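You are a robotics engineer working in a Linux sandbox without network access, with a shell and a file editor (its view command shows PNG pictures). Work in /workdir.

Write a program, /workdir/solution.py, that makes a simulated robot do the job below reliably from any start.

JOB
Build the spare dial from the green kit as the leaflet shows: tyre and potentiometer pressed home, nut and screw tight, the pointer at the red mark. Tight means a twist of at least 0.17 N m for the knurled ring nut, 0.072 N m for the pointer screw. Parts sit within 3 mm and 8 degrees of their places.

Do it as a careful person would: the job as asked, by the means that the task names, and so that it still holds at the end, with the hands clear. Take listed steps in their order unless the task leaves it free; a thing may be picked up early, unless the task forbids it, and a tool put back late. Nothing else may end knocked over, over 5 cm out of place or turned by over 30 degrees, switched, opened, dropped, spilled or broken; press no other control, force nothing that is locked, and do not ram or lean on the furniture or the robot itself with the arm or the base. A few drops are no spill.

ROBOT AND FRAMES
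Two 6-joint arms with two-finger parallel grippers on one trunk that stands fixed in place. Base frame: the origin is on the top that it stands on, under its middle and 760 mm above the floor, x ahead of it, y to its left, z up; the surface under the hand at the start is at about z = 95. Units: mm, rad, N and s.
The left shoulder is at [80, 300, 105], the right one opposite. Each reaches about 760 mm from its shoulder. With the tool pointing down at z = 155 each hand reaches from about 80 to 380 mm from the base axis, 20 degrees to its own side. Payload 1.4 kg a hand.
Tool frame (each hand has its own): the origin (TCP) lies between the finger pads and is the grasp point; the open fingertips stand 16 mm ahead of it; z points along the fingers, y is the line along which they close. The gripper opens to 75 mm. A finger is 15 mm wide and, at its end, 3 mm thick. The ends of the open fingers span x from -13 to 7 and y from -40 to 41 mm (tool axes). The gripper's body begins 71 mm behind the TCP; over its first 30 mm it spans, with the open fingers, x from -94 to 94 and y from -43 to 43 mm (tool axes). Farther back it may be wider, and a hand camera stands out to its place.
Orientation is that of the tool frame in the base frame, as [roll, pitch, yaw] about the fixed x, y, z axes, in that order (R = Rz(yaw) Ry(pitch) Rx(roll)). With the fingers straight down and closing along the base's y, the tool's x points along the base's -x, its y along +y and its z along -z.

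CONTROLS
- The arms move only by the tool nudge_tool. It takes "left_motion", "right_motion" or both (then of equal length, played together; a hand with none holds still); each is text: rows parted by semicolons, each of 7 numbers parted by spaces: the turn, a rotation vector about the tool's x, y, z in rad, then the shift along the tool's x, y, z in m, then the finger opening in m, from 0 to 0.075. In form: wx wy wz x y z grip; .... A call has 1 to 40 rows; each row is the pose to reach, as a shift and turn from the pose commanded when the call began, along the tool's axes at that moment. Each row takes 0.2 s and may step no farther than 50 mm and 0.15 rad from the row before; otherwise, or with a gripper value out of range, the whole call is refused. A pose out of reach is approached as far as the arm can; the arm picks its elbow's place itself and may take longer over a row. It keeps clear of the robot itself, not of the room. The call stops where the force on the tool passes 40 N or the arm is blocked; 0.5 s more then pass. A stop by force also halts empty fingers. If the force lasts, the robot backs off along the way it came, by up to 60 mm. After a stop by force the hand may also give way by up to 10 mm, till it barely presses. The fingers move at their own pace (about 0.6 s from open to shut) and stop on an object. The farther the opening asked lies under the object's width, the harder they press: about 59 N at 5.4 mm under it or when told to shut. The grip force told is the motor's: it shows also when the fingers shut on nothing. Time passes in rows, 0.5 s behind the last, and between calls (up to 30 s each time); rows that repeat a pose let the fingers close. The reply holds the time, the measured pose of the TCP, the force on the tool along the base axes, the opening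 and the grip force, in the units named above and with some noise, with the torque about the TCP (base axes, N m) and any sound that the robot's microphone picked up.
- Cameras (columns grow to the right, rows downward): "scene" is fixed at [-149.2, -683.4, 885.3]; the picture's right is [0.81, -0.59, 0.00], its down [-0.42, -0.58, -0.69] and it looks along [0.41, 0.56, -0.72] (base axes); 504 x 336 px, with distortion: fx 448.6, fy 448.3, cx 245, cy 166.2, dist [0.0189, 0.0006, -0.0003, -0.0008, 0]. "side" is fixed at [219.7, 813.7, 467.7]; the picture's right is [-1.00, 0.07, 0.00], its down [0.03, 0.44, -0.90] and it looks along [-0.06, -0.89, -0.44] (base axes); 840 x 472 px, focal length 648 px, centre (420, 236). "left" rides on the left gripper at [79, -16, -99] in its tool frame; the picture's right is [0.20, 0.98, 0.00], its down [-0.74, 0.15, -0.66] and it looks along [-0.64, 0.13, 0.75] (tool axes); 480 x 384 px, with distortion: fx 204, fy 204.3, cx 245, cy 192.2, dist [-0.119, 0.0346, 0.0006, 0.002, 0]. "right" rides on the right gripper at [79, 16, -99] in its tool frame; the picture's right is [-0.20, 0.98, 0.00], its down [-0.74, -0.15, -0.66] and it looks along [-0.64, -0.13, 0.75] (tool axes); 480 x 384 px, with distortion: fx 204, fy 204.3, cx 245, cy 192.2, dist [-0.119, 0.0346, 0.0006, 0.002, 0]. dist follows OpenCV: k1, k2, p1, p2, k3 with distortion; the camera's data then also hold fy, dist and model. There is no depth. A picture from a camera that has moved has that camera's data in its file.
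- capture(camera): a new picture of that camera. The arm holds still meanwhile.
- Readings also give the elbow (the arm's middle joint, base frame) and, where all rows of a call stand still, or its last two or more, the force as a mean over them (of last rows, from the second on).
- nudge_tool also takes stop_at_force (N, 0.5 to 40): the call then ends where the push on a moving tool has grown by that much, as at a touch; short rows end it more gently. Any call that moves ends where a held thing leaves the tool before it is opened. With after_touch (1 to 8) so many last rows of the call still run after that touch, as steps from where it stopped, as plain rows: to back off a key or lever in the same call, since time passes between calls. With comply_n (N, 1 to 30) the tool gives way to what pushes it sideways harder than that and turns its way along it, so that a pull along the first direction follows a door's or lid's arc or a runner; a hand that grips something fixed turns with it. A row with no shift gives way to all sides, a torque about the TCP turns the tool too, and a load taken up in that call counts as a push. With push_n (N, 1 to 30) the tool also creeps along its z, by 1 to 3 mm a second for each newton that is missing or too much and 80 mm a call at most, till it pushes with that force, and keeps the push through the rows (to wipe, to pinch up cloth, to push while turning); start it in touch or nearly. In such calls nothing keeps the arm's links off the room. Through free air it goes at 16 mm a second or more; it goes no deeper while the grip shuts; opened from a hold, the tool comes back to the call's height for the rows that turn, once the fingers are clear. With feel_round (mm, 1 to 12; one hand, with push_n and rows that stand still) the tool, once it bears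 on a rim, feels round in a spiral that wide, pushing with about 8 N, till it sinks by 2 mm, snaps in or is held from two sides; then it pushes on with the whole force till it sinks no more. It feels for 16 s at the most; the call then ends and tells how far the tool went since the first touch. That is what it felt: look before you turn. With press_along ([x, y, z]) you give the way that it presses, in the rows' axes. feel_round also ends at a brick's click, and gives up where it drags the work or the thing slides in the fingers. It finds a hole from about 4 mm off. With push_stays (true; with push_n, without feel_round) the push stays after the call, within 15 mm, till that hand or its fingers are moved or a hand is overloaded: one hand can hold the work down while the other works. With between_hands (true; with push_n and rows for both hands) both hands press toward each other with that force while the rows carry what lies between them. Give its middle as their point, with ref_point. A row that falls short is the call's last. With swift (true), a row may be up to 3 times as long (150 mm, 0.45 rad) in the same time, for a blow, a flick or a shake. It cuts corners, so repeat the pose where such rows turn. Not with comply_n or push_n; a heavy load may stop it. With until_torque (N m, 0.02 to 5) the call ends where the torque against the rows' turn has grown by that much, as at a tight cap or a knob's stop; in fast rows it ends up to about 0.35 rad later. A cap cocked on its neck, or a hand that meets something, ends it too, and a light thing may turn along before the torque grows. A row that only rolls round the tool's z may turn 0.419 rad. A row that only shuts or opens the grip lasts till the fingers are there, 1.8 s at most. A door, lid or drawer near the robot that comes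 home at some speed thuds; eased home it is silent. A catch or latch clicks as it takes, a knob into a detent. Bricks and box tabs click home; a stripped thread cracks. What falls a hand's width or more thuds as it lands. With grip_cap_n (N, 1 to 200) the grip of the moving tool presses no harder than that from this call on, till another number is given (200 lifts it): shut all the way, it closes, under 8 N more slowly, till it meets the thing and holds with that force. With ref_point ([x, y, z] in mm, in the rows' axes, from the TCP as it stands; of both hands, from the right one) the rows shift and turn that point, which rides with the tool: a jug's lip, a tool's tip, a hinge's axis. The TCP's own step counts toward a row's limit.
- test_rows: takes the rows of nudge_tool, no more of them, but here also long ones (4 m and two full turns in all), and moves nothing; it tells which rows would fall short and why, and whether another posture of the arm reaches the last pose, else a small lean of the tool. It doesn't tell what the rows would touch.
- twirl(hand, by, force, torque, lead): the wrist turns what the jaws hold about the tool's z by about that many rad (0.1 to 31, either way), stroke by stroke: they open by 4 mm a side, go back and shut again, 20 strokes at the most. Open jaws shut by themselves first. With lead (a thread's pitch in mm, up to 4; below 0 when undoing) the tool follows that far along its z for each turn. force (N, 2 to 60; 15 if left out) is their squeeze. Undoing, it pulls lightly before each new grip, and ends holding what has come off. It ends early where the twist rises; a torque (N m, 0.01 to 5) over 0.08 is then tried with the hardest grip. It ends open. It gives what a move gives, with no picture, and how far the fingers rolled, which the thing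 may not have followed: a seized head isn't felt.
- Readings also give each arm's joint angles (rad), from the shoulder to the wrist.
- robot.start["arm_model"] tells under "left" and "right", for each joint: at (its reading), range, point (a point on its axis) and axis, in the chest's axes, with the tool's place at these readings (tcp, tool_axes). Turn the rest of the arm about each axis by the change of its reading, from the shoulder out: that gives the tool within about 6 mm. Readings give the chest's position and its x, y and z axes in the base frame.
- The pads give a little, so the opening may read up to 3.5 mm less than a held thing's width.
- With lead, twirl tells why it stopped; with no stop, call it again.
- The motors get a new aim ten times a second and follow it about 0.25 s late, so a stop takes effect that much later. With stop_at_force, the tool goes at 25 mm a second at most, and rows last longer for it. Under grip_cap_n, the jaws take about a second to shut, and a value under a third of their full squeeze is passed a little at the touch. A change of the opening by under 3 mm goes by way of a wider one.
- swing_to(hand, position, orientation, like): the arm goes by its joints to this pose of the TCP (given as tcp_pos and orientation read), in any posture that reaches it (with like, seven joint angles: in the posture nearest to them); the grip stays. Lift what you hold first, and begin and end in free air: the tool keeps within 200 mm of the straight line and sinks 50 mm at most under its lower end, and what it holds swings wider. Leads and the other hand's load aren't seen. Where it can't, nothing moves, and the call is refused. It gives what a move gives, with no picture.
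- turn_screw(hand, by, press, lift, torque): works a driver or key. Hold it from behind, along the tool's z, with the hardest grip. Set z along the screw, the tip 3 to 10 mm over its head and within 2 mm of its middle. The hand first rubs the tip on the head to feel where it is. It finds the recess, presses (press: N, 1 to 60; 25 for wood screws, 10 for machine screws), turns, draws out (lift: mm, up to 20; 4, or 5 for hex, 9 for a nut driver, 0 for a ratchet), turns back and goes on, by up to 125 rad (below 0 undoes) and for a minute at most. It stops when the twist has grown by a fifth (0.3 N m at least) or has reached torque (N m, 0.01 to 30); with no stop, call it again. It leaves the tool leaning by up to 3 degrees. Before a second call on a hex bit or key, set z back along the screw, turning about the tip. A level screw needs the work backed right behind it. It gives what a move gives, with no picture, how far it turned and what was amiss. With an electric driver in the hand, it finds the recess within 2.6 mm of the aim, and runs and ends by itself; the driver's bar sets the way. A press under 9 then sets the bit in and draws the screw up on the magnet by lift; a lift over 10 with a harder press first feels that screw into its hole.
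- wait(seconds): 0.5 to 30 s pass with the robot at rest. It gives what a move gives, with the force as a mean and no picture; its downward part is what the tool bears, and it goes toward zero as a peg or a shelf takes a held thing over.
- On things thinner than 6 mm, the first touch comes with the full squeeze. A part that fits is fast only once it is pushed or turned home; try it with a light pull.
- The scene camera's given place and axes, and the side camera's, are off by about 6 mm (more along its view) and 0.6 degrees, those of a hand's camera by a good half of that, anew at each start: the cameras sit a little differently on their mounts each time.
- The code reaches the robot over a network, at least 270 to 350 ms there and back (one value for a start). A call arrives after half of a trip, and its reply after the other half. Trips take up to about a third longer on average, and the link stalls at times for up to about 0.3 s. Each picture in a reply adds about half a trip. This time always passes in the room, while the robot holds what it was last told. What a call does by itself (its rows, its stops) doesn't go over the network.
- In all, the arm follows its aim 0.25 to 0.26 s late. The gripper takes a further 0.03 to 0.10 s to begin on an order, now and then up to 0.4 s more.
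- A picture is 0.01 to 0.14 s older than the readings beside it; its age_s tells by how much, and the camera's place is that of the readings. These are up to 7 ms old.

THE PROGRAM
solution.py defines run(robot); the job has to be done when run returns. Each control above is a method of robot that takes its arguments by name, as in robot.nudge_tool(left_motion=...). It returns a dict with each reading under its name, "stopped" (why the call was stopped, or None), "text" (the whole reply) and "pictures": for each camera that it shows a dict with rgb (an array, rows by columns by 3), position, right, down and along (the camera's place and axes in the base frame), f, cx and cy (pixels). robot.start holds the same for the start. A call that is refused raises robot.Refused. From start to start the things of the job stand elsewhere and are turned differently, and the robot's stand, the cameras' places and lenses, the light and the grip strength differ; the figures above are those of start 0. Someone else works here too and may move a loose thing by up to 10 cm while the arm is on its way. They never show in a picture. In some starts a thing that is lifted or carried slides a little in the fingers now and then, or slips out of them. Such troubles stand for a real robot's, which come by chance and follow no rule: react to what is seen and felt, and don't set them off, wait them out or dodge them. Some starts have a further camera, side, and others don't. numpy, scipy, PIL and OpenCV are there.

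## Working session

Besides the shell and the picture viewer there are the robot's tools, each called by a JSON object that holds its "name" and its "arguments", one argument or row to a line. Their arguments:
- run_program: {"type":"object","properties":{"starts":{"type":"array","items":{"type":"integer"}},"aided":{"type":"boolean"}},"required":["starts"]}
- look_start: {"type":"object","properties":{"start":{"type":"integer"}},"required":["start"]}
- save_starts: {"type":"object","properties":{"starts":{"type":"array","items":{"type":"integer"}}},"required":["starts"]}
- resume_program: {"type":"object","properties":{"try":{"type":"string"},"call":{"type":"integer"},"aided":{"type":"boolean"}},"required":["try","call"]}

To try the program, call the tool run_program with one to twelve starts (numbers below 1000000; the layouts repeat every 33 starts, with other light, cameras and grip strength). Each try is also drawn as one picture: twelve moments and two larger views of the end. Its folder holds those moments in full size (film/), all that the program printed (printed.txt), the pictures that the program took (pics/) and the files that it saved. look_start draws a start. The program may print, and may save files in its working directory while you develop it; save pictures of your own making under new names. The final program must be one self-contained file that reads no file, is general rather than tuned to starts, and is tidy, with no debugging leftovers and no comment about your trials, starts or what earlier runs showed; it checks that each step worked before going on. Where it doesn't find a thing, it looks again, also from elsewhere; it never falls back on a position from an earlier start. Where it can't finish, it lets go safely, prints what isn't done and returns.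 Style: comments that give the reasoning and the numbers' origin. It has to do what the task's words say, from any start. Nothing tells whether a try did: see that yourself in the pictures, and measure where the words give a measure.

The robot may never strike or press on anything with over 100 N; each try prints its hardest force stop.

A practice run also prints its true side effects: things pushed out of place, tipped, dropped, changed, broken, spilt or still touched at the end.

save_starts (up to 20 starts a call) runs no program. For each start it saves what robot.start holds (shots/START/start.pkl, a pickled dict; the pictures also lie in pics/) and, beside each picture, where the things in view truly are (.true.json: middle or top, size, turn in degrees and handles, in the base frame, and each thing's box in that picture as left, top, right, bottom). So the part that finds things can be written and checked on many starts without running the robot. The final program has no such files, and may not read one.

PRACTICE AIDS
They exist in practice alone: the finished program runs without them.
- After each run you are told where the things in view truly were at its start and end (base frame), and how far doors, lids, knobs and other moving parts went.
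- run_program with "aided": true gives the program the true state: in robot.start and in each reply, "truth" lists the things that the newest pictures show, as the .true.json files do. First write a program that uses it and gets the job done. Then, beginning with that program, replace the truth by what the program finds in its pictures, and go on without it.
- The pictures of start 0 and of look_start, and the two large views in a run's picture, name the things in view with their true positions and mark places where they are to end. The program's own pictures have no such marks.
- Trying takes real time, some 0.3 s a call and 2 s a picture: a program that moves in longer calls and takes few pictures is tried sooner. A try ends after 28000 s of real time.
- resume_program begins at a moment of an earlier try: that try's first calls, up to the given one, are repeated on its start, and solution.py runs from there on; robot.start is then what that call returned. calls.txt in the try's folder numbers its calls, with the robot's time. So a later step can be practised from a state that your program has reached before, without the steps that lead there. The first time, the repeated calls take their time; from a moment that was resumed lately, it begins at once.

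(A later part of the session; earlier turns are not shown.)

```bash
cd /workdir; cat src/h_handle.py; cat dev/e7.py; cat dev/mk.sh
```

```text
# ---------------------------------------------------------------------------- taking and placing

FAIR = 0.04     # the least rating of a grasp that is taken without a second try at it


def straight_grasps(part):
    """Tool poses in the part's frame that have the fingers along its axis."""
    return [pointing_down((0, 0, part.tips + TIP), heading * DEG)
            for heading in part.flats or range(0, 360, 15)]


def gripped(part, tool):
    """The part's pose in the tool's frame once the pads have squared and centred it."""
    hold = inv(tool) @ part.T
    heading = np.arctan2(-hold[1, 0], hold[1, 1])       # of the pads, about the part's axis
    if part.flats:
        heading = min(np.array(part.flats) * DEG, key=lambda flat: abs(wrap(flat - heading)))
    normal = hold[:3, :3] @ level(heading + np.pi / 2)
    axis = np.cross(normal, EY)
    R = rot(axis * np.arctan2(norm(axis), normal[1]) / (norm(axis) + 1e-9)) @ hold[:3, :3]
    return pose(apply(hold, part.grasp_point) * (1, 0, 1) - R @ part.grasp_point, R)


def off_the_floor(part, T):
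    """The tool pose T, drawn back until the open fingers just clear bench and board."""
    tips = np.array([(x, y * (part.opening / 2 + d), TIP) for x in (-7.5, 7.5) for y in (-1, 1)
                     for d in (-part.opening / 4, 3)])
    P = apply(T, tips)
    return T @ pose((0, 0, min(0, (P[:, 2] - floor_under(P)).min() / -T[2, 2])))


def any_grasps(part):
    """Tool poses that hold the part somehow, each with marks up to 1, the best first."""
    found = []
    for heading in range(0, 360, 15):
        for pitch in (0, 20, -20, 35, -35):
            for roll in (0, 15, -15):
                T = pointing_down(apply(part.T, part.grasp_point), heading * DEG, pitch * DEG)
                T = T @ pose(R=rot(EX * roll * DEG)) @ pose((0, 0, BITE - TIP))
                raised = off_the_floor(part, T)
                # Shutting turns the part by this much; rolling on its side costs it nothing.
                turn = turn_of(part.T[:3, :3].T @ (T @ gripped(part, T))[:3, :3])
                askew = norm(turn * (1, 1, part.T[2, 2])) / DEG
                marks = (1 - askew / 25) * (1 - abs(pitch) / 100 - abs(roll) / 60)
                if askew < 20 and norm(raised[:3, 3] - T[:3, 3]) < 5:
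                    found.append((marks, raised))
    return sorted(found, key=lambda grasp: -grasp[0])


def turns_of(part, T):
    """The poses at T that will do: one for a keyed part, any turn for the others."""
    return [T @ upright(0, yaw * DEG) for yaw in ([0] if part.keyed else range(0, 360, 15))]


class Handler(Scout):
    """Takes parts, turns them in its grip by way of the board, and puts them down."""

    def __init__(self, robot, kit):
        super().__init__(robot, kit)
        self.failed = []        # the grasps (hand, tool pose) tried since something was last taken

    def rate_pick(self, hand, part, T):
        again = sum(other is hand and norm(between(T, tried) / (15, 15, 15, 0.4, 0.4, 0.4)) < 1
                    for other, tried in self.failed)
        return self.rate(hand, T, -part.clear * T[:3, 2], part.opening) * 0.2 ** again

    def rate_put(self, hand, part, hold, goal):
        rise = part.entry + 10 - goal[2, 3] if norm(goal[:2, 3]) < 5 else 30
        return self.rate(hand, goal @ inv(hold), rise * EZ, part.opening, (part, self.dial)
                         if norm(goal[:2, 3]) < 5 else (part,))

    def home_of(self, part):
        """Where on the dial the part is to be brought."""
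        return self.dial.T @ upright((0, 0, part.home))

    def direct_grasp(self, part):
        """The best (marks, hand, tool pose) that takes the part to the dial in one go."""
        best = (0, None, None)
        for hand in self.hands:
            grasps = straight_grasps(part)
            tools = [off_the_floor(part, part.T @ G) for G in grasps]
            picks = [self.rate_pick(hand, part, T) for T in tools]
            if max(picks) == 0:
                continue
            if part.name == 'screwdriver':      # only the nearer arm stays upright over the screw
                puts = [hand is self.nearer_first(np.zeros(2))[0]] * len(grasps)
            else:
                puts = [self.rate_put(hand, part, inv(G), self.home_of(part)) for G in grasps]
            for T, pick, put in zip(tools, picks, puts):
                # The camera sees most of the board when it looks along it, toward the middle.
                sight = np.cos(heading_of(T) - np.arctan2(-T[1, 3], 150 - T[0, 3]))
                marks = pick * (put if part.keyed else max(puts)) * (0.85 + 0.15 * sight)
                if marks > best[0]:
                    best = (marks, hand, T)
        return best

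    def resting_places(self, part, hand, hold):
        """Poses (marks, pose) in which the hand can stand the part up on the board, nearest first."""
        if part.name in ('screw', 'screwdriver'):       # these stand only where the kit keeps them
            spots = np.array([part.stand], float)
        else:
            spots = np.array([(x, y, BOARD_TOP) for x in range(-45, 86, 20) for y in range(-210, 211, 20)])
            radius = norm(part.hull[:, :2]).max()
            spots = spots[self.clearance(spots + 8 * EZ, [part]) > radius + 16]
            spots = spots[box(*BOARD, 0, 0).sideways(spots[:, :2]) < -radius - 3]
            # The arm is most at ease some 300 mm from its shoulder, and the way should be short.
            effort = np.abs(norm((spots - hand.shoulder)[:, :2]) - 300) + 0.3 * norm(spots)
            spots = spots[np.argsort(effort)][::3][:6]
        for spot in spots:
            for yaw in range(0, 360, 15):
                goal = upright(spot, yaw * DEG)
                marks = self.rate_put(hand, part, hold, goal)
                if marks > 0:
                    yield marks, goal

    def plan(self, part):
        """The hand and the tool pose with which to take the part."""
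        best = self.direct_grasp(part) if stands(part.T) else (0, None, None)
        if best[0] < FAIR:
            options = [(marks * self.rate_pick(hand, part, T), hand, T)
                       for marks, T in any_grasps(part)[:120] for hand in self.hands]
            for marks, hand, T in sorted(options, key=lambda option: -option[0])[:12]:
                if marks > 2 * best[0] and any(put > FAIR for put, _ in
                                               self.resting_places(part, hand, gripped(part, T))):
                    return hand, T
        if best[0] == 0:
            raise Trouble(f'no hand can take the {part.name} where it lies')
        return best[1:]

    def hover(self, part):
        """Brings a hand over the part and sees it there. Returns the hand and its grasp on it."""
        for _ in range(6):
            for other in self.parts:
                if other.T is None or other is part and part.views:
                    self.find(other)
            hand, T = self.plan(part)
            before, grasp = part.T, inv(part.T) @ T
            self.failed.append((hand, T))
            self.make_way(hand)
            self.travel(hand, T @ pose((0, 0, -part.clear)), part.opening)
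            view = self.look(hand)
            for other in self.parts:        # someone may have moved any of them meanwhile
                if other is not part and not other.stand:
                    self.confirm(other, view)
            if not self.confirm(part, view):
                part.lose()
            elif self.orient(part):
                change = between(before, part.T)
                if norm(change[:3]) < 6 and norm(change[3:]) < 10 * DEG:
                    return hand, grasp
            self.failed.pop()
        raise Trouble(f'the {part.name} is never found where it was seen')

    def take(self, part):
        """Picks the part up and returns the hand that holds it."""
        hand, grasp = self.hover(part)
        tool = lambda back: off_the_floor(part, part.T @ grasp) @ pose((0, 0, -back))
        hand.go(tool(16))
        self.confirm(part, self.look(hand))
        if part.T is None:
            raise Trouble(f'the {part.name} is gone from under the hand')
        hand.settle(tool(14), 1.2)
        if hand.go(tool(1), speed=4, stop_at_force=8) and norm(between(hand.tool, tool(0))[:3]) > 4:
            raise Trouble(f'the fingers have met something on the way to the {part.name}')
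        self.look(hand)
        hand.settle(tool(0))
        hand.grip(0)
        # Across the corners a square is up to 1.41 times as wide.
        if not 0.8 * part.width < hand.width < part.width * (1.5 if part.flats else 1.1) + 1.5:
            hand.grip(part.opening)
            raise Trouble(f'the fingers have missed the {part.name}')
        hand.held, hand.hold = part, gripped(part, hand.tool)
        part.first = part.T if part.first is None else part.first
        part.T, part.views, part.last, self.failed = None, (), None, []
        # Back the way it came: far enough to clear the posts and the driver's holder.
        hand.back_off(-hand.tool[:3, 2] * (50 if part.name == 'screwdriver' else 28))
        self.look(hand)
        return hand

    def best_goal(self, hand, T):
        """The best (marks, pose) for the held part among those at T that will do."""
        def marks(goal):
            turn = abs(wrap(heading_of(goal @ inv(hand.hold)) - hand.bearing(T[:3, 3])))
            return self.rate_put(hand, hand.held, hand.hold, goal) * (1 - 0.1 * turn)
        return max(((marks(goal), goal) for goal in turns_of(hand.held, T)), key=lambda g: g[0])

    def holder(self, part):
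        return next((hand for hand in self.hands if hand.held is part), None)

    def bring(self, part):
        """Gets the part into a hand that can take it to the dial. Returns the hand and the goal."""
        hand = self.holder(part)
        for _ in range(4):
            hand = hand or self.take(part)
            marks, goal = self.best_goal(hand, self.home_of(part))
            # Pushing works only with the fingers about along the part's axis.
            if marks > 0 and hand.hold[2, 2] < -np.cos(12 * DEG):
                return hand, goal
            self.stand_up(hand)
            hand = None
        raise Trouble(f'the {part.name} cannot be held the right way')

    def stand_up(self, hand):
        """Puts the held part down upright, where and so turned that it is easily taken to the dial."""
        part, best = hand.held, (0, None)
        options = list(self.resting_places(part, hand, hand.hold))
        for put, goal in sorted(options, key=lambda option: -round(option[0], 1)):
            if put > best[0]:
                part.T = goal
                best = max(best, (put * max(self.direct_grasp(part)[0], 1e-3), goal), key=lambda b: b[0])
                part.T = None
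            if best[0] > 0.5:
                break
        if best[1] is None:
            raise Trouble(f'there is no place to put the {part.name} down')
        self.put_down(hand, best[1])

    def put_down(self, hand, goal):
        part = hand.held
        at = lambda z: shifted(goal, (z - goal[2, 3]) * EZ)
        self.align(hand, at, goal[2, 3] + {'screwdriver': 43, 'screw': 14}.get(part.name, 8))
        self.feed(hand, at, goal[2, 3], 7)
        part.T = upright((*hand.load[:2, 3], goal[2, 3]), yaw_of(hand.load))
        self.let_go(hand)
        self.confirm(part, self.look(hand))

    def align(self, hand, at, height):
        """Carries the held part to the pose at(height), which pictures on the way may correct."""
        self.make_way(hand)
        self.travel(hand, at(height + 6) @ inv(hand.hold))
        for within in (1.0, 0.5):
            self.aim_load(hand, at, height, within)

    def aim_load(self, hand, at, height, within):
        self.see_dial(self.look(hand))
        hand.settle(at(height) @ inv(hand.hold), within, point=hand.hold[:3, 3])

    def lower(self, hand, T, force):
        """The load toward the pose T at 10 mm a second, until it bears with this force."""
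        hand.go(T @ inv(hand.hold), speed=2, stop_at_force=force)

    def feed(self, hand, at, bottom, within):
        """Lowers the held part along at(z) until it bears within so many mm of the height bottom.

        The parts have 0.5 mm of play and the arm lands to 1 mm, so one often bears on a rim. Then it
        feels round there and aims anew by turns; the force grows, in case friction stopped it."""
        for attempt in range(8):
            self.lower(hand, at(bottom - 14), 4 + attempt / 2)
            height = hand.load[2, 3]
            # What keeps bearing a little high has rather slid in the fingers.
            if height < bottom + within or attempt > 2 and height < bottom + 7:
                return
            if attempt % 2 == 0:
                hand.circle()
            else:
                hand.go(at(height + 5) @ inv(hand.hold), speed=3)
                self.aim_load(hand, at, height + 3, 0.4)
        hand.back_off(max(hand.held.entry + 8 - height, 15) * EZ)
        raise Trouble(f'the {hand.held.name} does not go down into its place')

    def let_go(self, hand):
        part, hand.held = hand.held, None
        hand.grip(part.opening)
        hand.back_off(part.clear * EZ)

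    def see_dial(self, view):
        """The foot has 1 mm of play in its nest, and each push may shift it."""
        if view.located and norm(view.tool[:2, 3]) < 40:
            T, share = fit_part([view], self.dial, np.eye(4), spread((1, 1, 0.01), (0.01, 0.01, 1)),
                                [BACKDROP], start=self.dial.T)
            if share > 0.4:
                self.dial.T = T
def brief(r): return (r.get('heard') or '') + ' ' + (extra(r)[:70] if r['stopped'] or 'out of reach' in r['text'] else '')
def instrument(robot):
    look0, send0 = Hand.look, Hand.send
    def look(h):
        hold = h.hold if h.held else None
        v = look0(h)
        robot.mark(tag=sys._getframe(2).f_code.co_name+' '+str(STEP[0]), T=v.T, tool=v.tool, side=h.side, width=h.width, seat=h.camera_seat(), hold=h.hold if h.held else None, held=h.held and h.held.name, located=v.located)
        if not v.located:
            NL[0] += 1
            if NL[0] < 5: print('  [not located]', len(robot.log)-1)
        if h.reply['time'] > LIMIT: raise SystemError('time limit')
        if hold is not None and norm(between(hold, h.hold)[:3]) > .7: print('  [hold]', len(robot.log)-1, between(hold, h.hold)*[1,1,1,57,57,57])
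        return v
    def send(h, aims, openings=None, **o):
        try: return send0(h, aims, openings, **o)
        finally:
            r = h.reply; fn = sys._getframe(2).f_code.co_name
            robot.mark(fn=fn, tool=h.tool, side=h.side)
            if r['stopped'] and 'stop_at_force' not in o and 'until_torque' not in o or r.get('heard') or 'out of reach' in r['text']:
                print('  [%d %s]' % (len(robot.log)-1, fn), brief(r))
    Hand.look, Hand.send = look, send
    def wrap_(cls, name, after):
        f = getattr(cls, name)
        def g(*a, **k):
            r = f(*a, **k); after(r, *a, **k); return r
        setattr(cls, name, g)
    def tr(name):
        t = robot.truth.get(TN.get(name, 'green stubby screwdriver'))
        return '' if not t else f"true {np.array(t['centre'])-[265,KY[0],0]} {wrap((t['yaw']+90)*DEG)/DEG:.0f} t{t['tilt']} z{t['foot_top_z'][0]}"
    wrap_(Handler, 'take', lambda h, j, p: print(f'  take {h.side[0]} hd{heading_of(h.tool)/DEG:.0f} tilt{np.arccos(-h.tool[2,2])/DEG:.0f} w{h.width} hold', apply(h.hold, (0,0,p.tips))))
    wrap_(Handler, 'lower', lambda r, j, h, T, f: print(f'  lower{len(robot.log)-1} hd{heading_of(h.tool)/DEG:.0f}', (h.load[:3,3]-np.r_[T[:2,3],0]).round(1), 'S' if h.reply['stopped'] else '-'))
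    wrap_(Handler, 'stand_up', lambda r, j, h: print('  stood up'))
    wrap_(Scout, 'find', lambda r, j, p: p.views and ID.get(p.name) is not p.views[0] and (ID.update({p.name: p.views[0]}), print(f'  found {p.name[:7]}', p.T[:3,3], f'{yaw_of(p.T)/DEG:.0f} t{tilt_of(p.T)/DEG:.0f}', tr(p.name))))
    def seat(r, j, h, p, z):
        v = j.view; others = [BACKDROP, Part('', [s for s in j.dial.solids if not (p.name == 'nut' and z < 55 and s is j.dial.solids[-1])], T=j.dial.T)]
        print('  seat', [round(refit([v], p, j.dial.T @ upright((0,0,z+d)), others, 0.7)[0]*100) for d in (-3,0,3,6)], tr(p.name))
    wrap_(Job, 'check_seat', seat)
    wrap_(Job, 'sweep', lambda r, j, h, mid, end, step, op, **k: r and print(f'  sweep stop {step} w{h.width}', tr('nut')))
    def bit(r, j, h, z, a, b, step, **k):
        t = robot.truth['pointer screw']
        if k: print(f"  bit{len(robot.log)-1} {k['until_torque']} {'S' if r else '-'} turn{wrap(heading_of(h.tool)-h.bearing(np.zeros(2))):.2f}", (h.load[:3,3]-j.dial.T[:3,3]).round(1), f'tilt{np.arccos(-h.tool[2,2])/DEG:.0f} F{h.reply[h.side+"_force"][2]} M{h.reply[h.side+"_moment"][2]}', h.hold[:3,3].round(1), t['yaw'], t['foot_top_z'][0], robot.truth['spare pointer knob']['yaw'])
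    wrap_(Job, 'turn_bit', bit)
import sys
STEP, KY, ID, NL, LIMIT = [0], [50], {}, [0], 900
def key(r): return str([np.round(r[k], 1).tolist() for k in ('time', 'left_tcp_pos', 'right_tcp_pos')])
class REC0: start = None
def main(robot):
    if robot.start['time'] > 1: REC0.start = pickle.load(open('/workdir/shots/0/start.pkl', 'rb'))
    instrument(robot)
    if robot.start['time'] > 1:
        import glob, os
        for f in sorted(glob.glob('/workdir/runs/*/cp_*.txt'))[::-1]:
            if np.abs(np.hstack(eval(open(f).read())) - np.hstack(eval(key(robot.start)))).max() < 2.5: break
        else: raise SystemError('no checkpoint')
        job, steps, KY[0] = restore(f[:-3]+'pkl'); first = int(f[-5])
        fresh = {p.name: p for p in kit_parts()}
        for p in job.parts:
            if p.name == 'screwdriver' and p.T is not None: p.T = upright(fresh[p.name].stand)
            if p.last is not None and p.last.shape == (3,): p.last = None
        for i, (name, step, part) in enumerate(steps):
            for k in ('solids','tips','width','opening','entry','home','press','flats','keyed','stand','proof'):
                setattr(part, k, getattr(fresh[part.name], k))
        parts = job.parts; job.parts = list(dict.fromkeys(p for _, _, p in steps)); steps = job.steps(); job.parts = parts
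        for o, f in [(job, Job(REC0, np.eye(4)))] + list(zip(job.hands, Job(REC0, np.eye(4)).hands)):
            for k, v in f.__dict__.items(): o.__dict__.setdefault(k, v)
    else:
        st = robot.start
        kit = find_board([View(st['pictures'][c]) for c in ('scene','side') if c in st['pictures']])
        KY[0] = 50*round(kit[1,3]/50)
        job = Job(robot, kit); job.survey(); steps = job.steps(); first = 0
        for p in job.parts:
            if not p.stand and p.T is None: print('not in survey', p.name)
    for i, (name, step, part) in enumerate(steps):
        if i < first: continue
        STEP[0] = name
        _P(open(f'cp_{i}.pkl', 'wb')).dump(((job, steps, KY[0]), REC.truth))
        open(f'cp_{i}.txt', 'w').write(key(next(e['r'] for e in robot.log[::-1] if 'left_tcp_pos' in e['r'])))
        print(f"{i} {name} @{max(i for i, e in enumerate(robot.log) if 'left_tcp_pos' in e['r'])} t{max(h.reply['time'] for h in job.hands):.0f}")
        job.persist(step, part, tries=3)
    for h in job.hands: job.park(h)
#!/bin/bash
# mk.sh experiment.py : a development build
cd /workdir; cat src/[a-y]_*.py dev/rec.py dev/$1 > solution.py; python3 -m py_compile solution.py; date
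```

```bash
cd /workdir; cat src/c_arm.py src/d_shapes.py
```

```text
# ---------------------------------------------------------------------------- the arms

JOINTS = [0, 1, 3, 4, 5, 6]     # the readings list a seventh joint, which does not move
OPEN = 75.0
TIP = 16.5                      # the fingertips ahead of the TCP: 16 as told, and the pads' skin
WRIST = (-44.0, 0.0, -165.0)    # where the last two axes meet, in the tool's frame


# A finger's corners in the tool's frame, y counted outward from half the opening; fitted to its
# outline at several openings. The pad is a blade, 15 mm wide at the tip, that widens toward -x.
FINGER = np.array([(7.26, -0.42, 15.46), (7.09, 2.77, 15.46), (7.03, 7.52, -10.9),
                   (6.95, 23.93, -50.0), (8.49, 2.91, -45.0), (-7.26, -0.05, 14.91),
                   (-45.61, 1.79, -30.0), (8.0, 27.0, -62.0), (8.0, 0.0, -62.0), (-80.0, 0.0, -70.0)])


def finger(sign, width):
    return (FINGER + (0, width / 2, 0)) * (1, sign, 1)


def finger_edges(width, eye):
    """The fingers' outlines as seen from eye, with the finger on the left of each piece."""
    pieces = []
    for sign in (-1, 1):
        corners, facing = finger(sign, width), width / 2 - sign * eye[1]
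        rims = [(6, 5), (5, 0)] if facing > 8 else [(4, 0)] if facing < -5 else []
        for a, b in [(1, 2), (2, 3)] + rims:
            pieces.append(line(*corners[[a, b][::-sign]], 3, 3))
    return joined(pieces)


def hide(view, points, T=None, margin=2):
    """Marks the pixels that a convex thing with these corners covers."""
    hull = cv2.convexHull(np.round(view.project(points, T)).astype(np.int32))
    cv2.fillConvexPoly(view.hidden, hull, 1)
    cv2.polylines(view.hidden, [hull], True, 1, 2 * margin + 1)


class Chain:
    """An arm's kinematics in the base frame, as the robot tells them."""

    def __init__(self, start, side):
        model = start['arm_model'][side]
        chest = pose(start['chest position'], np.array(start['chest axes']).T)
        self.zero = np.array(model['at'])[JOINTS]
        self.limits = np.array(model['range'])[JOINTS]
        self.points = apply(chest, np.array(model['point'])[JOINTS])
        axes = np.array(model['axis'])[JOINTS] @ chest[:3, :3].T
        self.axes = axes / norm(axes)[:, None]
        axes = Rotation.from_matrix(np.array(model['tool_axes']).T).as_matrix()
        self.tool = chest @ pose(model['tcp'], axes)

    def forward(self, q):
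        """The tool's pose, and a point on each joint's axis and that axis."""
        R, p, points, axes = np.eye(3), np.zeros(3), np.empty((6, 3)), np.empty((6, 3))
        for i, angle in enumerate(q - self.zero):
            points[i], axes[i] = R @ self.points[i] + p, R @ self.axes[i]
            R = R @ rot(self.axes[i] * angle)
            p = points[i] - R @ self.points[i]
        return pose(p, R) @ self.tool, points, axes

    def inverse(self, T, q):
        """The joint angles for the tool pose T that lie next to q, or None."""
        q = np.array(q, float)
        scale = np.array([1, 1, 1, 200, 200, 200.0])     # weighs a rad like the wrist's length
        for _ in range(25):
            at, points, axes = self.forward(q)
            error = between(at, T) * scale
            if norm(error) < 0.02:
                return q
            J = np.hstack([np.cross(axes, at[:3, 3] - points), axes]).T * scale[:, None]
            step = np.linalg.solve(J.T @ J + 4 * np.eye(6), J.T @ error)
            q += step * min(1, 0.5 / np.abs(step).max())
        return None

    def guess(self, T):
        """Joint angles with the elbow up, and the waist and roll about right for the pose T."""
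        x, y, _ = apply(T, WRIST) - self.points[0]
        bearing = np.arctan2(y, x)
        roll = wrap(bearing - heading_of(T)) * np.sign(self.axes[5] @ self.tool[:3, 2])
        return np.array([bearing * np.sign(self.axes[0, 2]), 0.5, 1.6, 1.2, np.pi / 2, roll])

    def leeway(self, q):
        return np.minimum(q - self.limits[:, 0], self.limits[:, 1] - q).min()


class Hand:
    """One arm. It learns from every picture of the board where its tool truly is.

    A Kalman filter holds what parts the readings from the truth: the kit's place as this arm
    meets it, each joint's offset, the sag of the three joints that carry weight, the camera's
    seat, and a remainder (play in the joints) that fades as the arm moves on."""

    BASE, OFFSET, SAG, SEAT, REST = (slice(0, 6), slice(6, 12), slice(12, 15), slice(15, 21),
                                     slice(21, 27))
    REST_SPREAD = spread(1.0, 0.2)

    def __init__(self, robot, side, kit):
        self.robot, self.side = robot, side
        self.chain = Chain(robot.start, side)
        self.base = inv(kit)
        self.state = np.zeros(27)
        self.cov = np.diag(np.r_[[25, 25, 10], np.array([0.4, 0.4, 3]) * DEG,
                                 np.array([1.5, 2, 2, 3, 2.5, 2]) * DEG,
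                                 np.array([0.5, 0.5, 1]) * DEG,
                                 np.full(3, 3.5), np.full(3, 0.35 * DEG), np.ones(6)] ** 2)
        self.cov[self.REST, self.REST] = self.REST_SPREAD
        self.shoulder = apply(self.base, self.chain.points[0])
        self.held, self.hold = None, None       # the part in the fingers, and its pose in the tool's frame
        self.q, self.seatings, self.heard = None, 0, ''
        self.note(robot.start)
        self.aim = self.read
        self.opening = self.width
        self.lens = inv(self.read) @ View(robot.start['pictures'][side]).T

    # -- where the hand is

    def note(self, reply):
        """Takes in a reply's readings."""
        get = lambda name: reply[f'{self.side}_{name}']
        self.reply, self.width, self.squeeze = reply, get('width'), get('grip_force')
        self.heard += reply.get('heard') or ''
        self.read = pose(get('tcp_pos'), Rotation.from_euler('xyz', get('orientation')).as_matrix())
        coarse = np.array(get('joint angles'))[JOINTS]
        q = self.chain.inverse(self.read, coarse)
        q = coarse if q is None else q
        if self.q is not None:
            kept = np.exp(-np.abs(q - self.q).sum() / 0.8)
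            self.state[self.REST] *= kept
            self.cov[self.REST] *= kept
            self.cov[:, self.REST] *= kept
            self.cov[self.REST, self.REST] += (1 - kept ** 2) * self.REST_SPREAD
        self.q = q

    def true_pose(self, q, state=None):
        """The tool's pose in the kit's frame when the joints read q."""
        x = self.state if state is None else state
        T, points, axes = self.chain.forward(q)
        # The weight's lever about the shoulder, elbow and wrist, less its usual size.
        lever = np.cross(T[:3, 3] - 90 * T[:3, 2] - 40 * T[:3, 0] - points[1:4], -EZ)
        load = ((lever * axes[1:4]).sum(1) - (300, 250, 0)) / 150
        q = q + x[self.OFFSET] + np.r_[0, x[self.SAG] * load, 0, 0]
        T = moved(np.eye(4), x[self.BASE]) @ self.base @ self.chain.forward(q)[0]
        return moved(T, x[self.REST])

    def camera_seat(self, state=None):
        return moved(self.lens, (self.state if state is None else state)[self.SEAT])

    @property
    def tool(self):
        return self.true_pose(self.q)

    @property
    def load(self):
        """The pose of the part that the hand holds."""
        return self.tool @ self.hold

    def bearing(self, p):
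        """The heading from the shoulder to p; with it the wrist's roll is in mid range."""
        return np.arctan2(p[1] - self.shoulder[1], p[0] - self.shoulder[0])

    def reading_for(self, T, q=None):
        """The joint readings near q at which the tool truly has the pose T; None if out of reach."""
        q = self.chain.guess(inv(self.base) @ T) if q is None else q
        for _ in range(5):
            error = inv(self.true_pose(q)) @ T
            if norm(error[:3, 3]) < 0.05 and norm(turn_of(error[:3, :3])) < 3e-4:
                break
            q = self.chain.inverse(self.chain.forward(q)[0] @ error, q)
            if q is None:
                return None
        return q if self.chain.leeway(q) > 0 else None

    def eased(self, T):
        """T, leaning outward about the load or the fingertips if the wrist's pitch would end."""
        tip = apply(T, self.hold[:3, 3] if self.held else TIP * EZ)
        axis = np.cross(level(self.bearing(tip)), EZ)
        for lean in (0, 1, 2, 3.5, 5, 7, 10):
            R = rot(axis * lean * DEG)
            other = pose(tip - R @ tip, R) @ T
            q = self.reading_for(other)
            if q is not None and self.chain.leeway(q) > 0.015:
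                return other
        return T

    def expect(self, model):
        """A pose that model(state) gives, its slopes by the state, and its covariance."""
        T = model(self.state)
        slopes = np.stack([between(T, model(self.state + d)) for d in np.eye(27) * 1e-4], 1) * 1e4
        return T, slopes, slopes @ self.cov @ slopes.T

    def learn(self, model, found, info):
        """Updates the state with a pose that was fitted under the prior from expect(model)."""
        T, slopes, cov = self.expect(model)
        gain = self.cov @ slopes.T @ np.linalg.inv(cov)
        for _ in range(3):
            self.state = self.state + gain @ between(model(self.state), found)
        left = np.linalg.inv(np.linalg.inv(cov) + info)
        self.cov = self.cov - gain @ (cov - left) @ gain.T
        self.cov = (self.cov + self.cov.T) / 2

    def camera(self, state):
        return self.true_pose(self.q, state) @ self.camera_seat(state)

    def find_fingers(self, view):
        """Learns the camera's seat from the outlines of the fingers, which must be empty."""
        T, _, cov = self.expect(self.camera_seat)
        P, D = finger_edges(self.width, self.lens[:3, 3])

        def measure(T, reach):
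            uv, n = across(view, P, D, T)
            offset, strength = find_edges(view, uv, n, reach, lambda a, b: (
                (greenness(b) - greenness(a) > 0.06) | (b.sum(-1) > 1.4 * a.sum(-1))))
            k, uv = strength > 0, uv + offset[:, None] * n
            return lambda T: ((view.project(P[k], T) - uv[k]) * n[k]).sum(1), np.full(k.sum(), 0.5)

        unsure = np.trace(cov[:3, :3]) > 2 ** 2
        found, info, errors = fit_pose(T, cov, measure, (16, 10, 6, 3, 2) if unsure else (3, 2))
        if (np.abs(errors) < 0.5).sum() > 0.6 * len(P):
            self.learn(self.camera_seat, found, info)
            self.seatings += 1

    def hide_gripper(self, view):
        seat, margin = self.camera_seat(), 2 if self.seatings else 12
        for sign in (-1, 1):
            corners = finger(sign, self.width)
            hide(view, corners[[0, 1, 2, 4, 5, 6]], seat, margin)
            hide(view, corners[[2, 3, 4, 6, 7, 8, 9]], seat, margin)
        hide(view, [(x, y, z) for x in (-94, -5) for y in (-62, 62) for z in (-62, -130)], seat, margin)

    def locate(self, view):
        """Finds the camera's pose from the board in its picture; tells whether that worked."""
        T, _, cov = self.expect(self.camera)
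        found, count = None, 0
        if np.trace(cov[:3, :3]) < 8 ** 2:
            found, info, count = fit_board(view, T, cov, (6, 3, 2))
        if count < 60:
            # Far from sure: begin also where the green as a whole puts the board.
            view.T = T
            kit = find_board([view], 150)
            for start in [T] + ([] if kit is None else [inv(kit) @ T]):
                wide = fit_board(view, T, cov, (22, 15, 10, 6, 3, 2), start)
                if wide[2] > count + 10:
                    found, info, count = wide
        error = np.zeros(6) if found is None else between(T, found)
        view.located = count >= 40 and error @ np.linalg.solve(cov, error) < 100
        if view.located:
            self.learn(self.camera, found, info)
        view.T, view.tool = self.camera(self.state), self.tool
        return view.located

    def doubt(self):
        """The board lies loose on the bench, and may have been pushed."""
        self.cov[self.BASE, self.BASE] += spread((12, 12, 1), (0.1, 0.1, 2))

    def look(self):
        view = View(self.robot.capture(camera=self.side)['pictures'][self.side])
        if self.seatings < 4 and self.held is None and self.width > 30:
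            self.find_fingers(view)
        self.hide_gripper(view)
        if self.held:
            view.T = self.camera_seat()
            self.hold = see_hold(view, self.held, self.hold)
            hide(view, apply(self.hold, self.held.hull))
        self.locate(view)
        return view

    # -- moving

    def send(self, aims, openings=None, **options):
        """Plays poses given in the readings' terms, a row each. Tells whether the call was stopped."""
        openings = [self.opening] * len(aims) if openings is None else openings
        rows = []
        for T, opening in zip(aims, openings):
            step = inv(self.aim) @ T
            numbers = np.r_[turn_of(step[:3, :3]), step[:3, 3] / 1000, np.clip(opening, 0, OPEN) / 1000]
            rows.append(' '.join(f'{v:.6f}' for v in numbers))
        reply = self.robot.nudge_tool(**{f'{self.side}_motion': '; '.join(rows)}, **options)
        self.note(reply)
        self.aim, self.opening = aims[-1], openings[-1]
        if reply['stopped'] or 'out of reach' in reply['text']:
            self.aim = self.read        # the robot has changed its command to about this
        self.check_load()
        return bool(reply['stopped'])

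    def check_load(self):
        """Fingers that have shut far under the width of their load have lost it."""
        if self.held and self.width < 0.6 * self.held.width:
            part, self.held = self.held, None
            part.last = upright((*self.load[:2, 3], BOARD_TOP))
            raise Trouble(f'the {part.name} has slipped out of the fingers')

    def trim(self):
        """Takes most of the lag after a free move as lasting; the rest is the friction's chance."""
        self.aim = moved(self.aim, 0.6 * between(self.aim, self.read))

    def go(self, T, speed=30.0, **options):
        """Straight to the true pose T, by speed mm a row. Tells whether the call was stopped."""
        q = self.reading_for(T, self.q)
        if q is None:
            raise Trouble(f'the {self.side} hand cannot reach a place')
        way = between(self.aim, self.chain.forward(q)[0])
        count = min(40, int(max(norm(way[:3]) / speed, norm(way[3:]) / 0.13)) + 1)
        stopped = self.send([moved(self.aim, way * k / count) for k in range(1, count + 1)], **options)
        if 'stop_at_force' not in options:      # a lag from touching something is not to last
            self.trim()
        return stopped

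    def settle(self, T, within=0.8, tries=4, point=(0, 0, 14)):
        """Goes to T until the given point of the tool is within so many mm of its place."""
        T = self.eased(T)
        for _ in range(tries):
            error = apply(self.tool, point) - apply(T, point)
            if norm(error * (1, 1, 0.7)) < within and norm(between(self.tool, T)[3:]) < max(within, 1) * DEG:
                break
            self.go(T, speed=12)

    def grip(self, opening, **options):
        self.send([self.aim], [opening], **options)

    def back_off(self, way):
        """Straight along the vector way, for as much of it as the arm's range allows."""
        for share in (1, 0.85, 0.7, 0.4):
            T = self.eased(shifted(self.tool, share * way))
            if self.reading_for(T, self.q) is not None:
                self.settle(T, 3)
                break
        if (self.tool[:3, 3] - T[:3, 3]) @ way < -8 * norm(way):
            raise Trouble(f'the {self.side} hand does not come free')

    def circle(self):
        """From a touch, slides the load round in a widening spiral so that it can drop into a hole.

        The arm gives 1 mm for 0.7 N. Pressed on by just 2 N the load follows about 2.5 mm behind
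        the aim, so this covers 2 mm round, in turns as far apart as the parts have play."""
        down = self.read[:3, :3] @ -self.tool[2, :3]
        a, b = np.linalg.svd(down[None])[2][1:]
        turns = np.arange(36) * 2 * np.pi / 9
        radii = np.linspace(1.5, 4.5, len(turns))
        ways = [r * (np.cos(t) * a + np.sin(t) * b) for r, t in zip(radii, turns)] + [0, 0]
        self.send([shifted(self.aim, way + 3 * down) for way in ways])


# ---------------------------------------------------------------------------- shapes

class Solid:
    """An upright prism. marked names its edges that show: b(ottom rim), t(op rim), s(ides)."""

    def __init__(self, z0, z1, colour, marked):
        self.z0, self.z1, self.colour, self.marked = z0, z1, colour, marked

    @property
    def rims(self):
        return [z for z, key in ((self.z0, 'b'), (self.z1, 't')) if key in self.marked]

    def raised(self, height):
        other = copy.copy(self)
        other.z0, other.z1 = self.z0 + height, self.z1 + height
        return other

    def stretch(self, eye, rays):
        """From and to which multiples of the rays they run between the solid's two heights."""
        t = (np.array([[self.z0], [self.z1]]) - eye[2]) / (rays[:, 2] + 1e-12)
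        return t.min(0), t.max(0)


class Round(Solid):
    """A cylinder, or a ring where bore is given."""

    def __init__(self, radius, z0, z1, colour=None, marked='bts', bore=0.0, at=(0, 0)):
        super().__init__(z0, z1, colour, marked)
        self.radius, self.bore, self.at = radius, bore, np.array(at, float)
        angles = np.arange(12) * np.pi / 6
        self.outline = self.at + radius * np.c_[np.cos(angles), np.sin(angles)]

    def sideways(self, xy):
        r = norm(xy - self.at)
        return np.maximum(r - self.radius, self.bore - r) if self.bore else r - self.radius

    def entry(self, eye, rays):
        """The multiple of each ray at which it first meets the solid; infinite for a miss."""
        o, d = eye[:2] - self.at, rays[:, :2]
        a, b = (d * d).sum(1) + 1e-12, d @ o

        def within(radius):
            root = b * b - a * (o @ o - radius ** 2)
            half = np.where(root > 0, np.sqrt(np.abs(root)), -np.inf)
            return (-b - half) / a, (-b + half) / a

        (t0, t1), (r0, r1), (b0, b1) = self.stretch(eye, rays), within(self.radius), within(self.bore)
        t = np.maximum(t0, r0)
        t = np.where((t > b0) & (t < b1), b1, t)
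        return np.where(t < np.minimum(t1, r1), t, np.inf)

    def edges(self, eye, step):
        pieces = []
        for radius in (self.radius, self.bore)[:1 + (self.bore > 0)]:
            angles = np.linspace(0, 2 * np.pi, max(12, int(6 * radius / step)), endpoint=False)
            out = np.c_[np.cos(angles), np.sin(angles), 0 * angles]
            pieces += [((*self.at, z) + radius * out, np.cross(EZ, out)) for z in self.rims]
        x, y = eye[:2] - self.at
        if 's' in self.marked and self.z1 - self.z0 > 3 and np.hypot(x, y) > 1.5 * self.radius:
            for a in np.arctan2(y, x) + np.array([-1, 1]) * np.arccos(self.radius / np.hypot(x, y)):
                p = self.at + self.radius * np.array([np.cos(a), np.sin(a)])
                pieces.append(line((*p, self.z0), (*p, self.z1), 1.5 * step))
        return pieces


class Block(Solid):
    """A prism over a convex outline, given anticlockwise."""

    def __init__(self, outline, z0, z1, colour=None, marked='bts'):
        super().__init__(z0, z1, colour, marked)
        self.outline = np.array(outline, float)
        sides = np.roll(self.outline, -1, 0) - self.outline
        self.normals = np.c_[sides[:, 1], -sides[:, 0]] / norm(sides)[:, None]
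        self.levels = (self.outline * self.normals).sum(1)

    def sideways(self, xy):
        return (xy @ self.normals.T - self.levels).max(-1)

    def entry(self, eye, rays):
        rate = rays[:, :2] @ self.normals.T + 1e-12
        t, (t0, t1) = (self.levels - self.normals @ eye[:2]) / rate, self.stretch(eye, rays)
        t0 = np.maximum(t0, np.where(rate < 0, t, -np.inf).max(1))
        return np.where(t0 < np.minimum(t1, np.where(rate > 0, t, np.inf).min(1)), t0, np.inf)

    def edges(self, eye, step):
        pieces = [line((*a, z), (*b, z), step) for z in self.rims
                  for a, b in zip(self.outline, np.roll(self.outline, -1, 0)) if norm(a - b) > 2.2]
        if 's' in self.marked and self.z1 - self.z0 > 4:
            pieces += [line((*p, self.z0), (*p, self.z1), 1.5 * step) for p in self.outline]
        return pieces


def box(x0, x1, y0, y1, *rest):
    return Block([(x0, y0), (x1, y0), (x1, y1), (x0, y1)], *rest)


def square(half, *rest):
    return box(-half, half, -half, half, *rest)


def handle(half, *rest):
    """A cross-section of the driver's handle: a rounded square, turned as it stands in its holder."""
    way = level((np.arange(20) + 0.5) * np.pi / 10)
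    radius = half * (np.abs(way[:, :2] / (1, 0.913)) ** 2.7).sum(1) ** (-1 / 2.7)
    return Block((way * radius[:, None] @ rot(EZ * 11.7 * DEG).T)[:, :2], *rest)


def distance(solids, P):
    """How far the points P lie outside the nearest of these solids; below 0 inside."""
    nearest = np.full(P.shape[:-1], 1e3)
    for solid in solids:
        a = solid.sideways(P[..., :2])
        b = np.maximum(solid.z0 - P[..., 2], P[..., 2] - solid.z1)
        outside = np.hypot(np.maximum(a, 0), np.maximum(b, 0))
        nearest = np.minimum(nearest, outside + np.minimum(np.maximum(a, b), 0))
    return nearest


SQUARE = (0, 90, 180, 270)
BITE = 4        # mm from the fingertips back to the middle of the pads' contact


@dataclass(eq=False)
class Part:
    """A thing of the kit. Its frame has the origin under its axis and, once it is mounted, lies
    like the kit's: keys toward +x, red mark and pointer toward +y."""

    name: str
    solids: list
    tips: float = 0         # the fingertips' height over its underside when it is held
    width: float = 0        # what the opening reads then
    opening: float = 0      # the opening to come in with
    entry: float = 0        # the height of its underside where it first meets the dial ...
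    home: float = 0         # ... and where it is home
    press: float = 0        # the force in N that makes it snap home; 0 if it just slides on
    flats: tuple = ()       # the headings, in degrees, at which the pads meet flat sides
    keyed: bool = False     # it fits only when turned like the foot
    stand: tuple = None     # where the kit keeps it, if that is on a post or in a holder
    proof: float = 0.55     # the match, up to 1, that it reaches in a picture and other things don't
    T: np.ndarray = None    # its pose as last seen; None while it is lost or in a hand
    views: tuple = ()       # the pictures that show it at that pose
    last: np.ndarray = None     # while it is lost: its pose before
    first: np.ndarray = None    # the pose from which it was first taken

    @property
    def hull(self):
        return np.array([(*p, z) for s in self.solids for z in (s.z0, s.z1) for p in s.outline])

    @property
    def grasp_point(self):
        return np.array([0, 0, self.tips + BITE])

    @property
    def clear(self):
        """How far back from the grasp the fingers are well clear of it."""
        return max(35, self.hull[:, 2].max() - self.tips + 8)

    def lose(self):
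        self.T, self.views, self.last = None, (), self.last if self.T is None else self.T

    def coloured(self, colour):
        return [solid for solid in self.solids if solid.colour == colour]


def kit_parts():
    """The parts in the leaflet's order. Their measures come from fitting these shapes to
    hand-camera pictures; holes that only show as dark patches are drawn as such."""
    return [
        Part('tyre', [Round(28.8, 1.6, 16.5, 'dark', 'bs', 19.8), Round(28, 16.5, 18, 'dark', 't', 19.8)],
             tips=3, width=56.3, opening=75, entry=36, home=18, press=18),
        Part('potentiometer',
             [Round(15.9, 0.8, 22.3, None, 'b'), Round(16, 22.3, 29, 'blue', 'b'),
              Round(16, 29, 29.7, None, 't'), Round(5.8, 29.7, 45, 'yellow', 'bs'),
              square(4.15, 45, 59.2, None, 'ts'),
              square(2.2, 58.9, 59.22, 'dark', 't'), box(15, 22, -9.5, 9.5, 21, 22.5, 'red', 't')],
             tips=46.5, width=8.1, opening=28, entry=36, home=18, press=18, flats=SQUARE, keyed=True,
             proof=0.42),
        Part('scale', [Round(29.2, -0.3, 4, 'white', 'bt', 6.4), box(-1, 1, 21, 26.4, 3.9, 4.02, 'red', 't')],
             tips=-3, width=56, opening=72, entry=77, home=48, keyed=True, stand=(68, 118, 24)),
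        Part('washer', [Round(11.75, 0, 2, None, 't', 6.2)],
             tips=-1.5, width=22.2, opening=36, entry=77, home=52, stand=(-30, -100, 24), proof=0.5),
        Part('nut', [Round(12.3, 0.1, 9.2, 'yellow', 'bts', 6.35)],
             tips=2, width=23.6, opening=38, entry=77, home=61.6),
        Part('pointer', [square(9.65, 0.2, 15.1, 'yellow'), square(2.7, 14.9, 15.12, 'dark', 't'),
                         Block([(-3.5, 9), (3.5, 9), (1.2, 34.5), (-1.2, 34.5)], 0.1, 3.4, 'yellow')],
             tips=5.5, width=18.4, opening=36, entry=77, home=65.4, flats=SQUARE, keyed=True),
        Part('screw', [Round(2, 0, 9.8, None, 's'), Round(4.35, 9.8, 13.4, 'dark', 'bt')],
             tips=10.3, width=7.7, opening=20, entry=80.5, home=75, stand=(-30, -212, 20), proof=0.3),
        Part('screwdriver',
             [Round(2.6, 5, 12, 'dark', 'bs'), Round(3, 12, 45.1, None, 's'), Round(1, 0, 5, None, ''),
              handle(13.2, 45.1, 55.5, 'green', 'b'), handle(13.25, 55.5, 63, 'dark', 'b'),
              handle(15, 63, 74, 'dark', ''), handle(17.2, 74, 87.5, 'dark', ''),
              handle(17.35, 87.5, 91, 'green', 'b'), handle(12, 91, 96, 'green', '')],
             tips=42, width=28.3, opening=48, entry=89, home=12, flats=(11.7, 191.7),
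             stand=(65.2, 208.4, 12), proof=0.45)]


FOOT = [box(-40, 40, -45, 45, 12, 18, None, 't'), Round(19.7, 18, 36, None, 't', 16.4)]
# What stands on the board, likewise measured: the nest, the posts of scale, washer and screw, the
# nut's peg and the driver's holder.
FITTINGS = [box(-49, 49, -54, 54, 0, 17), Round(12, 0, 24, at=(68, 118)),
            Round(8, 0, 24, at=(-30, -100)), Round(5, 24, 28, at=(-30, -100)),
            Round(7.5, 0, 30, at=(-30, -212)), Round(5, 0, 18, at=(-30, -156)),
            Round(13, 0, 50, at=(65.2, 208.4))]


def floor_under(P):
    """The height of the bench or the board under these points."""
    return BOARD_TOP * (box(*BOARD, 0, 0).sideways(np.asarray(P, float)[..., :2]) < 0)
```

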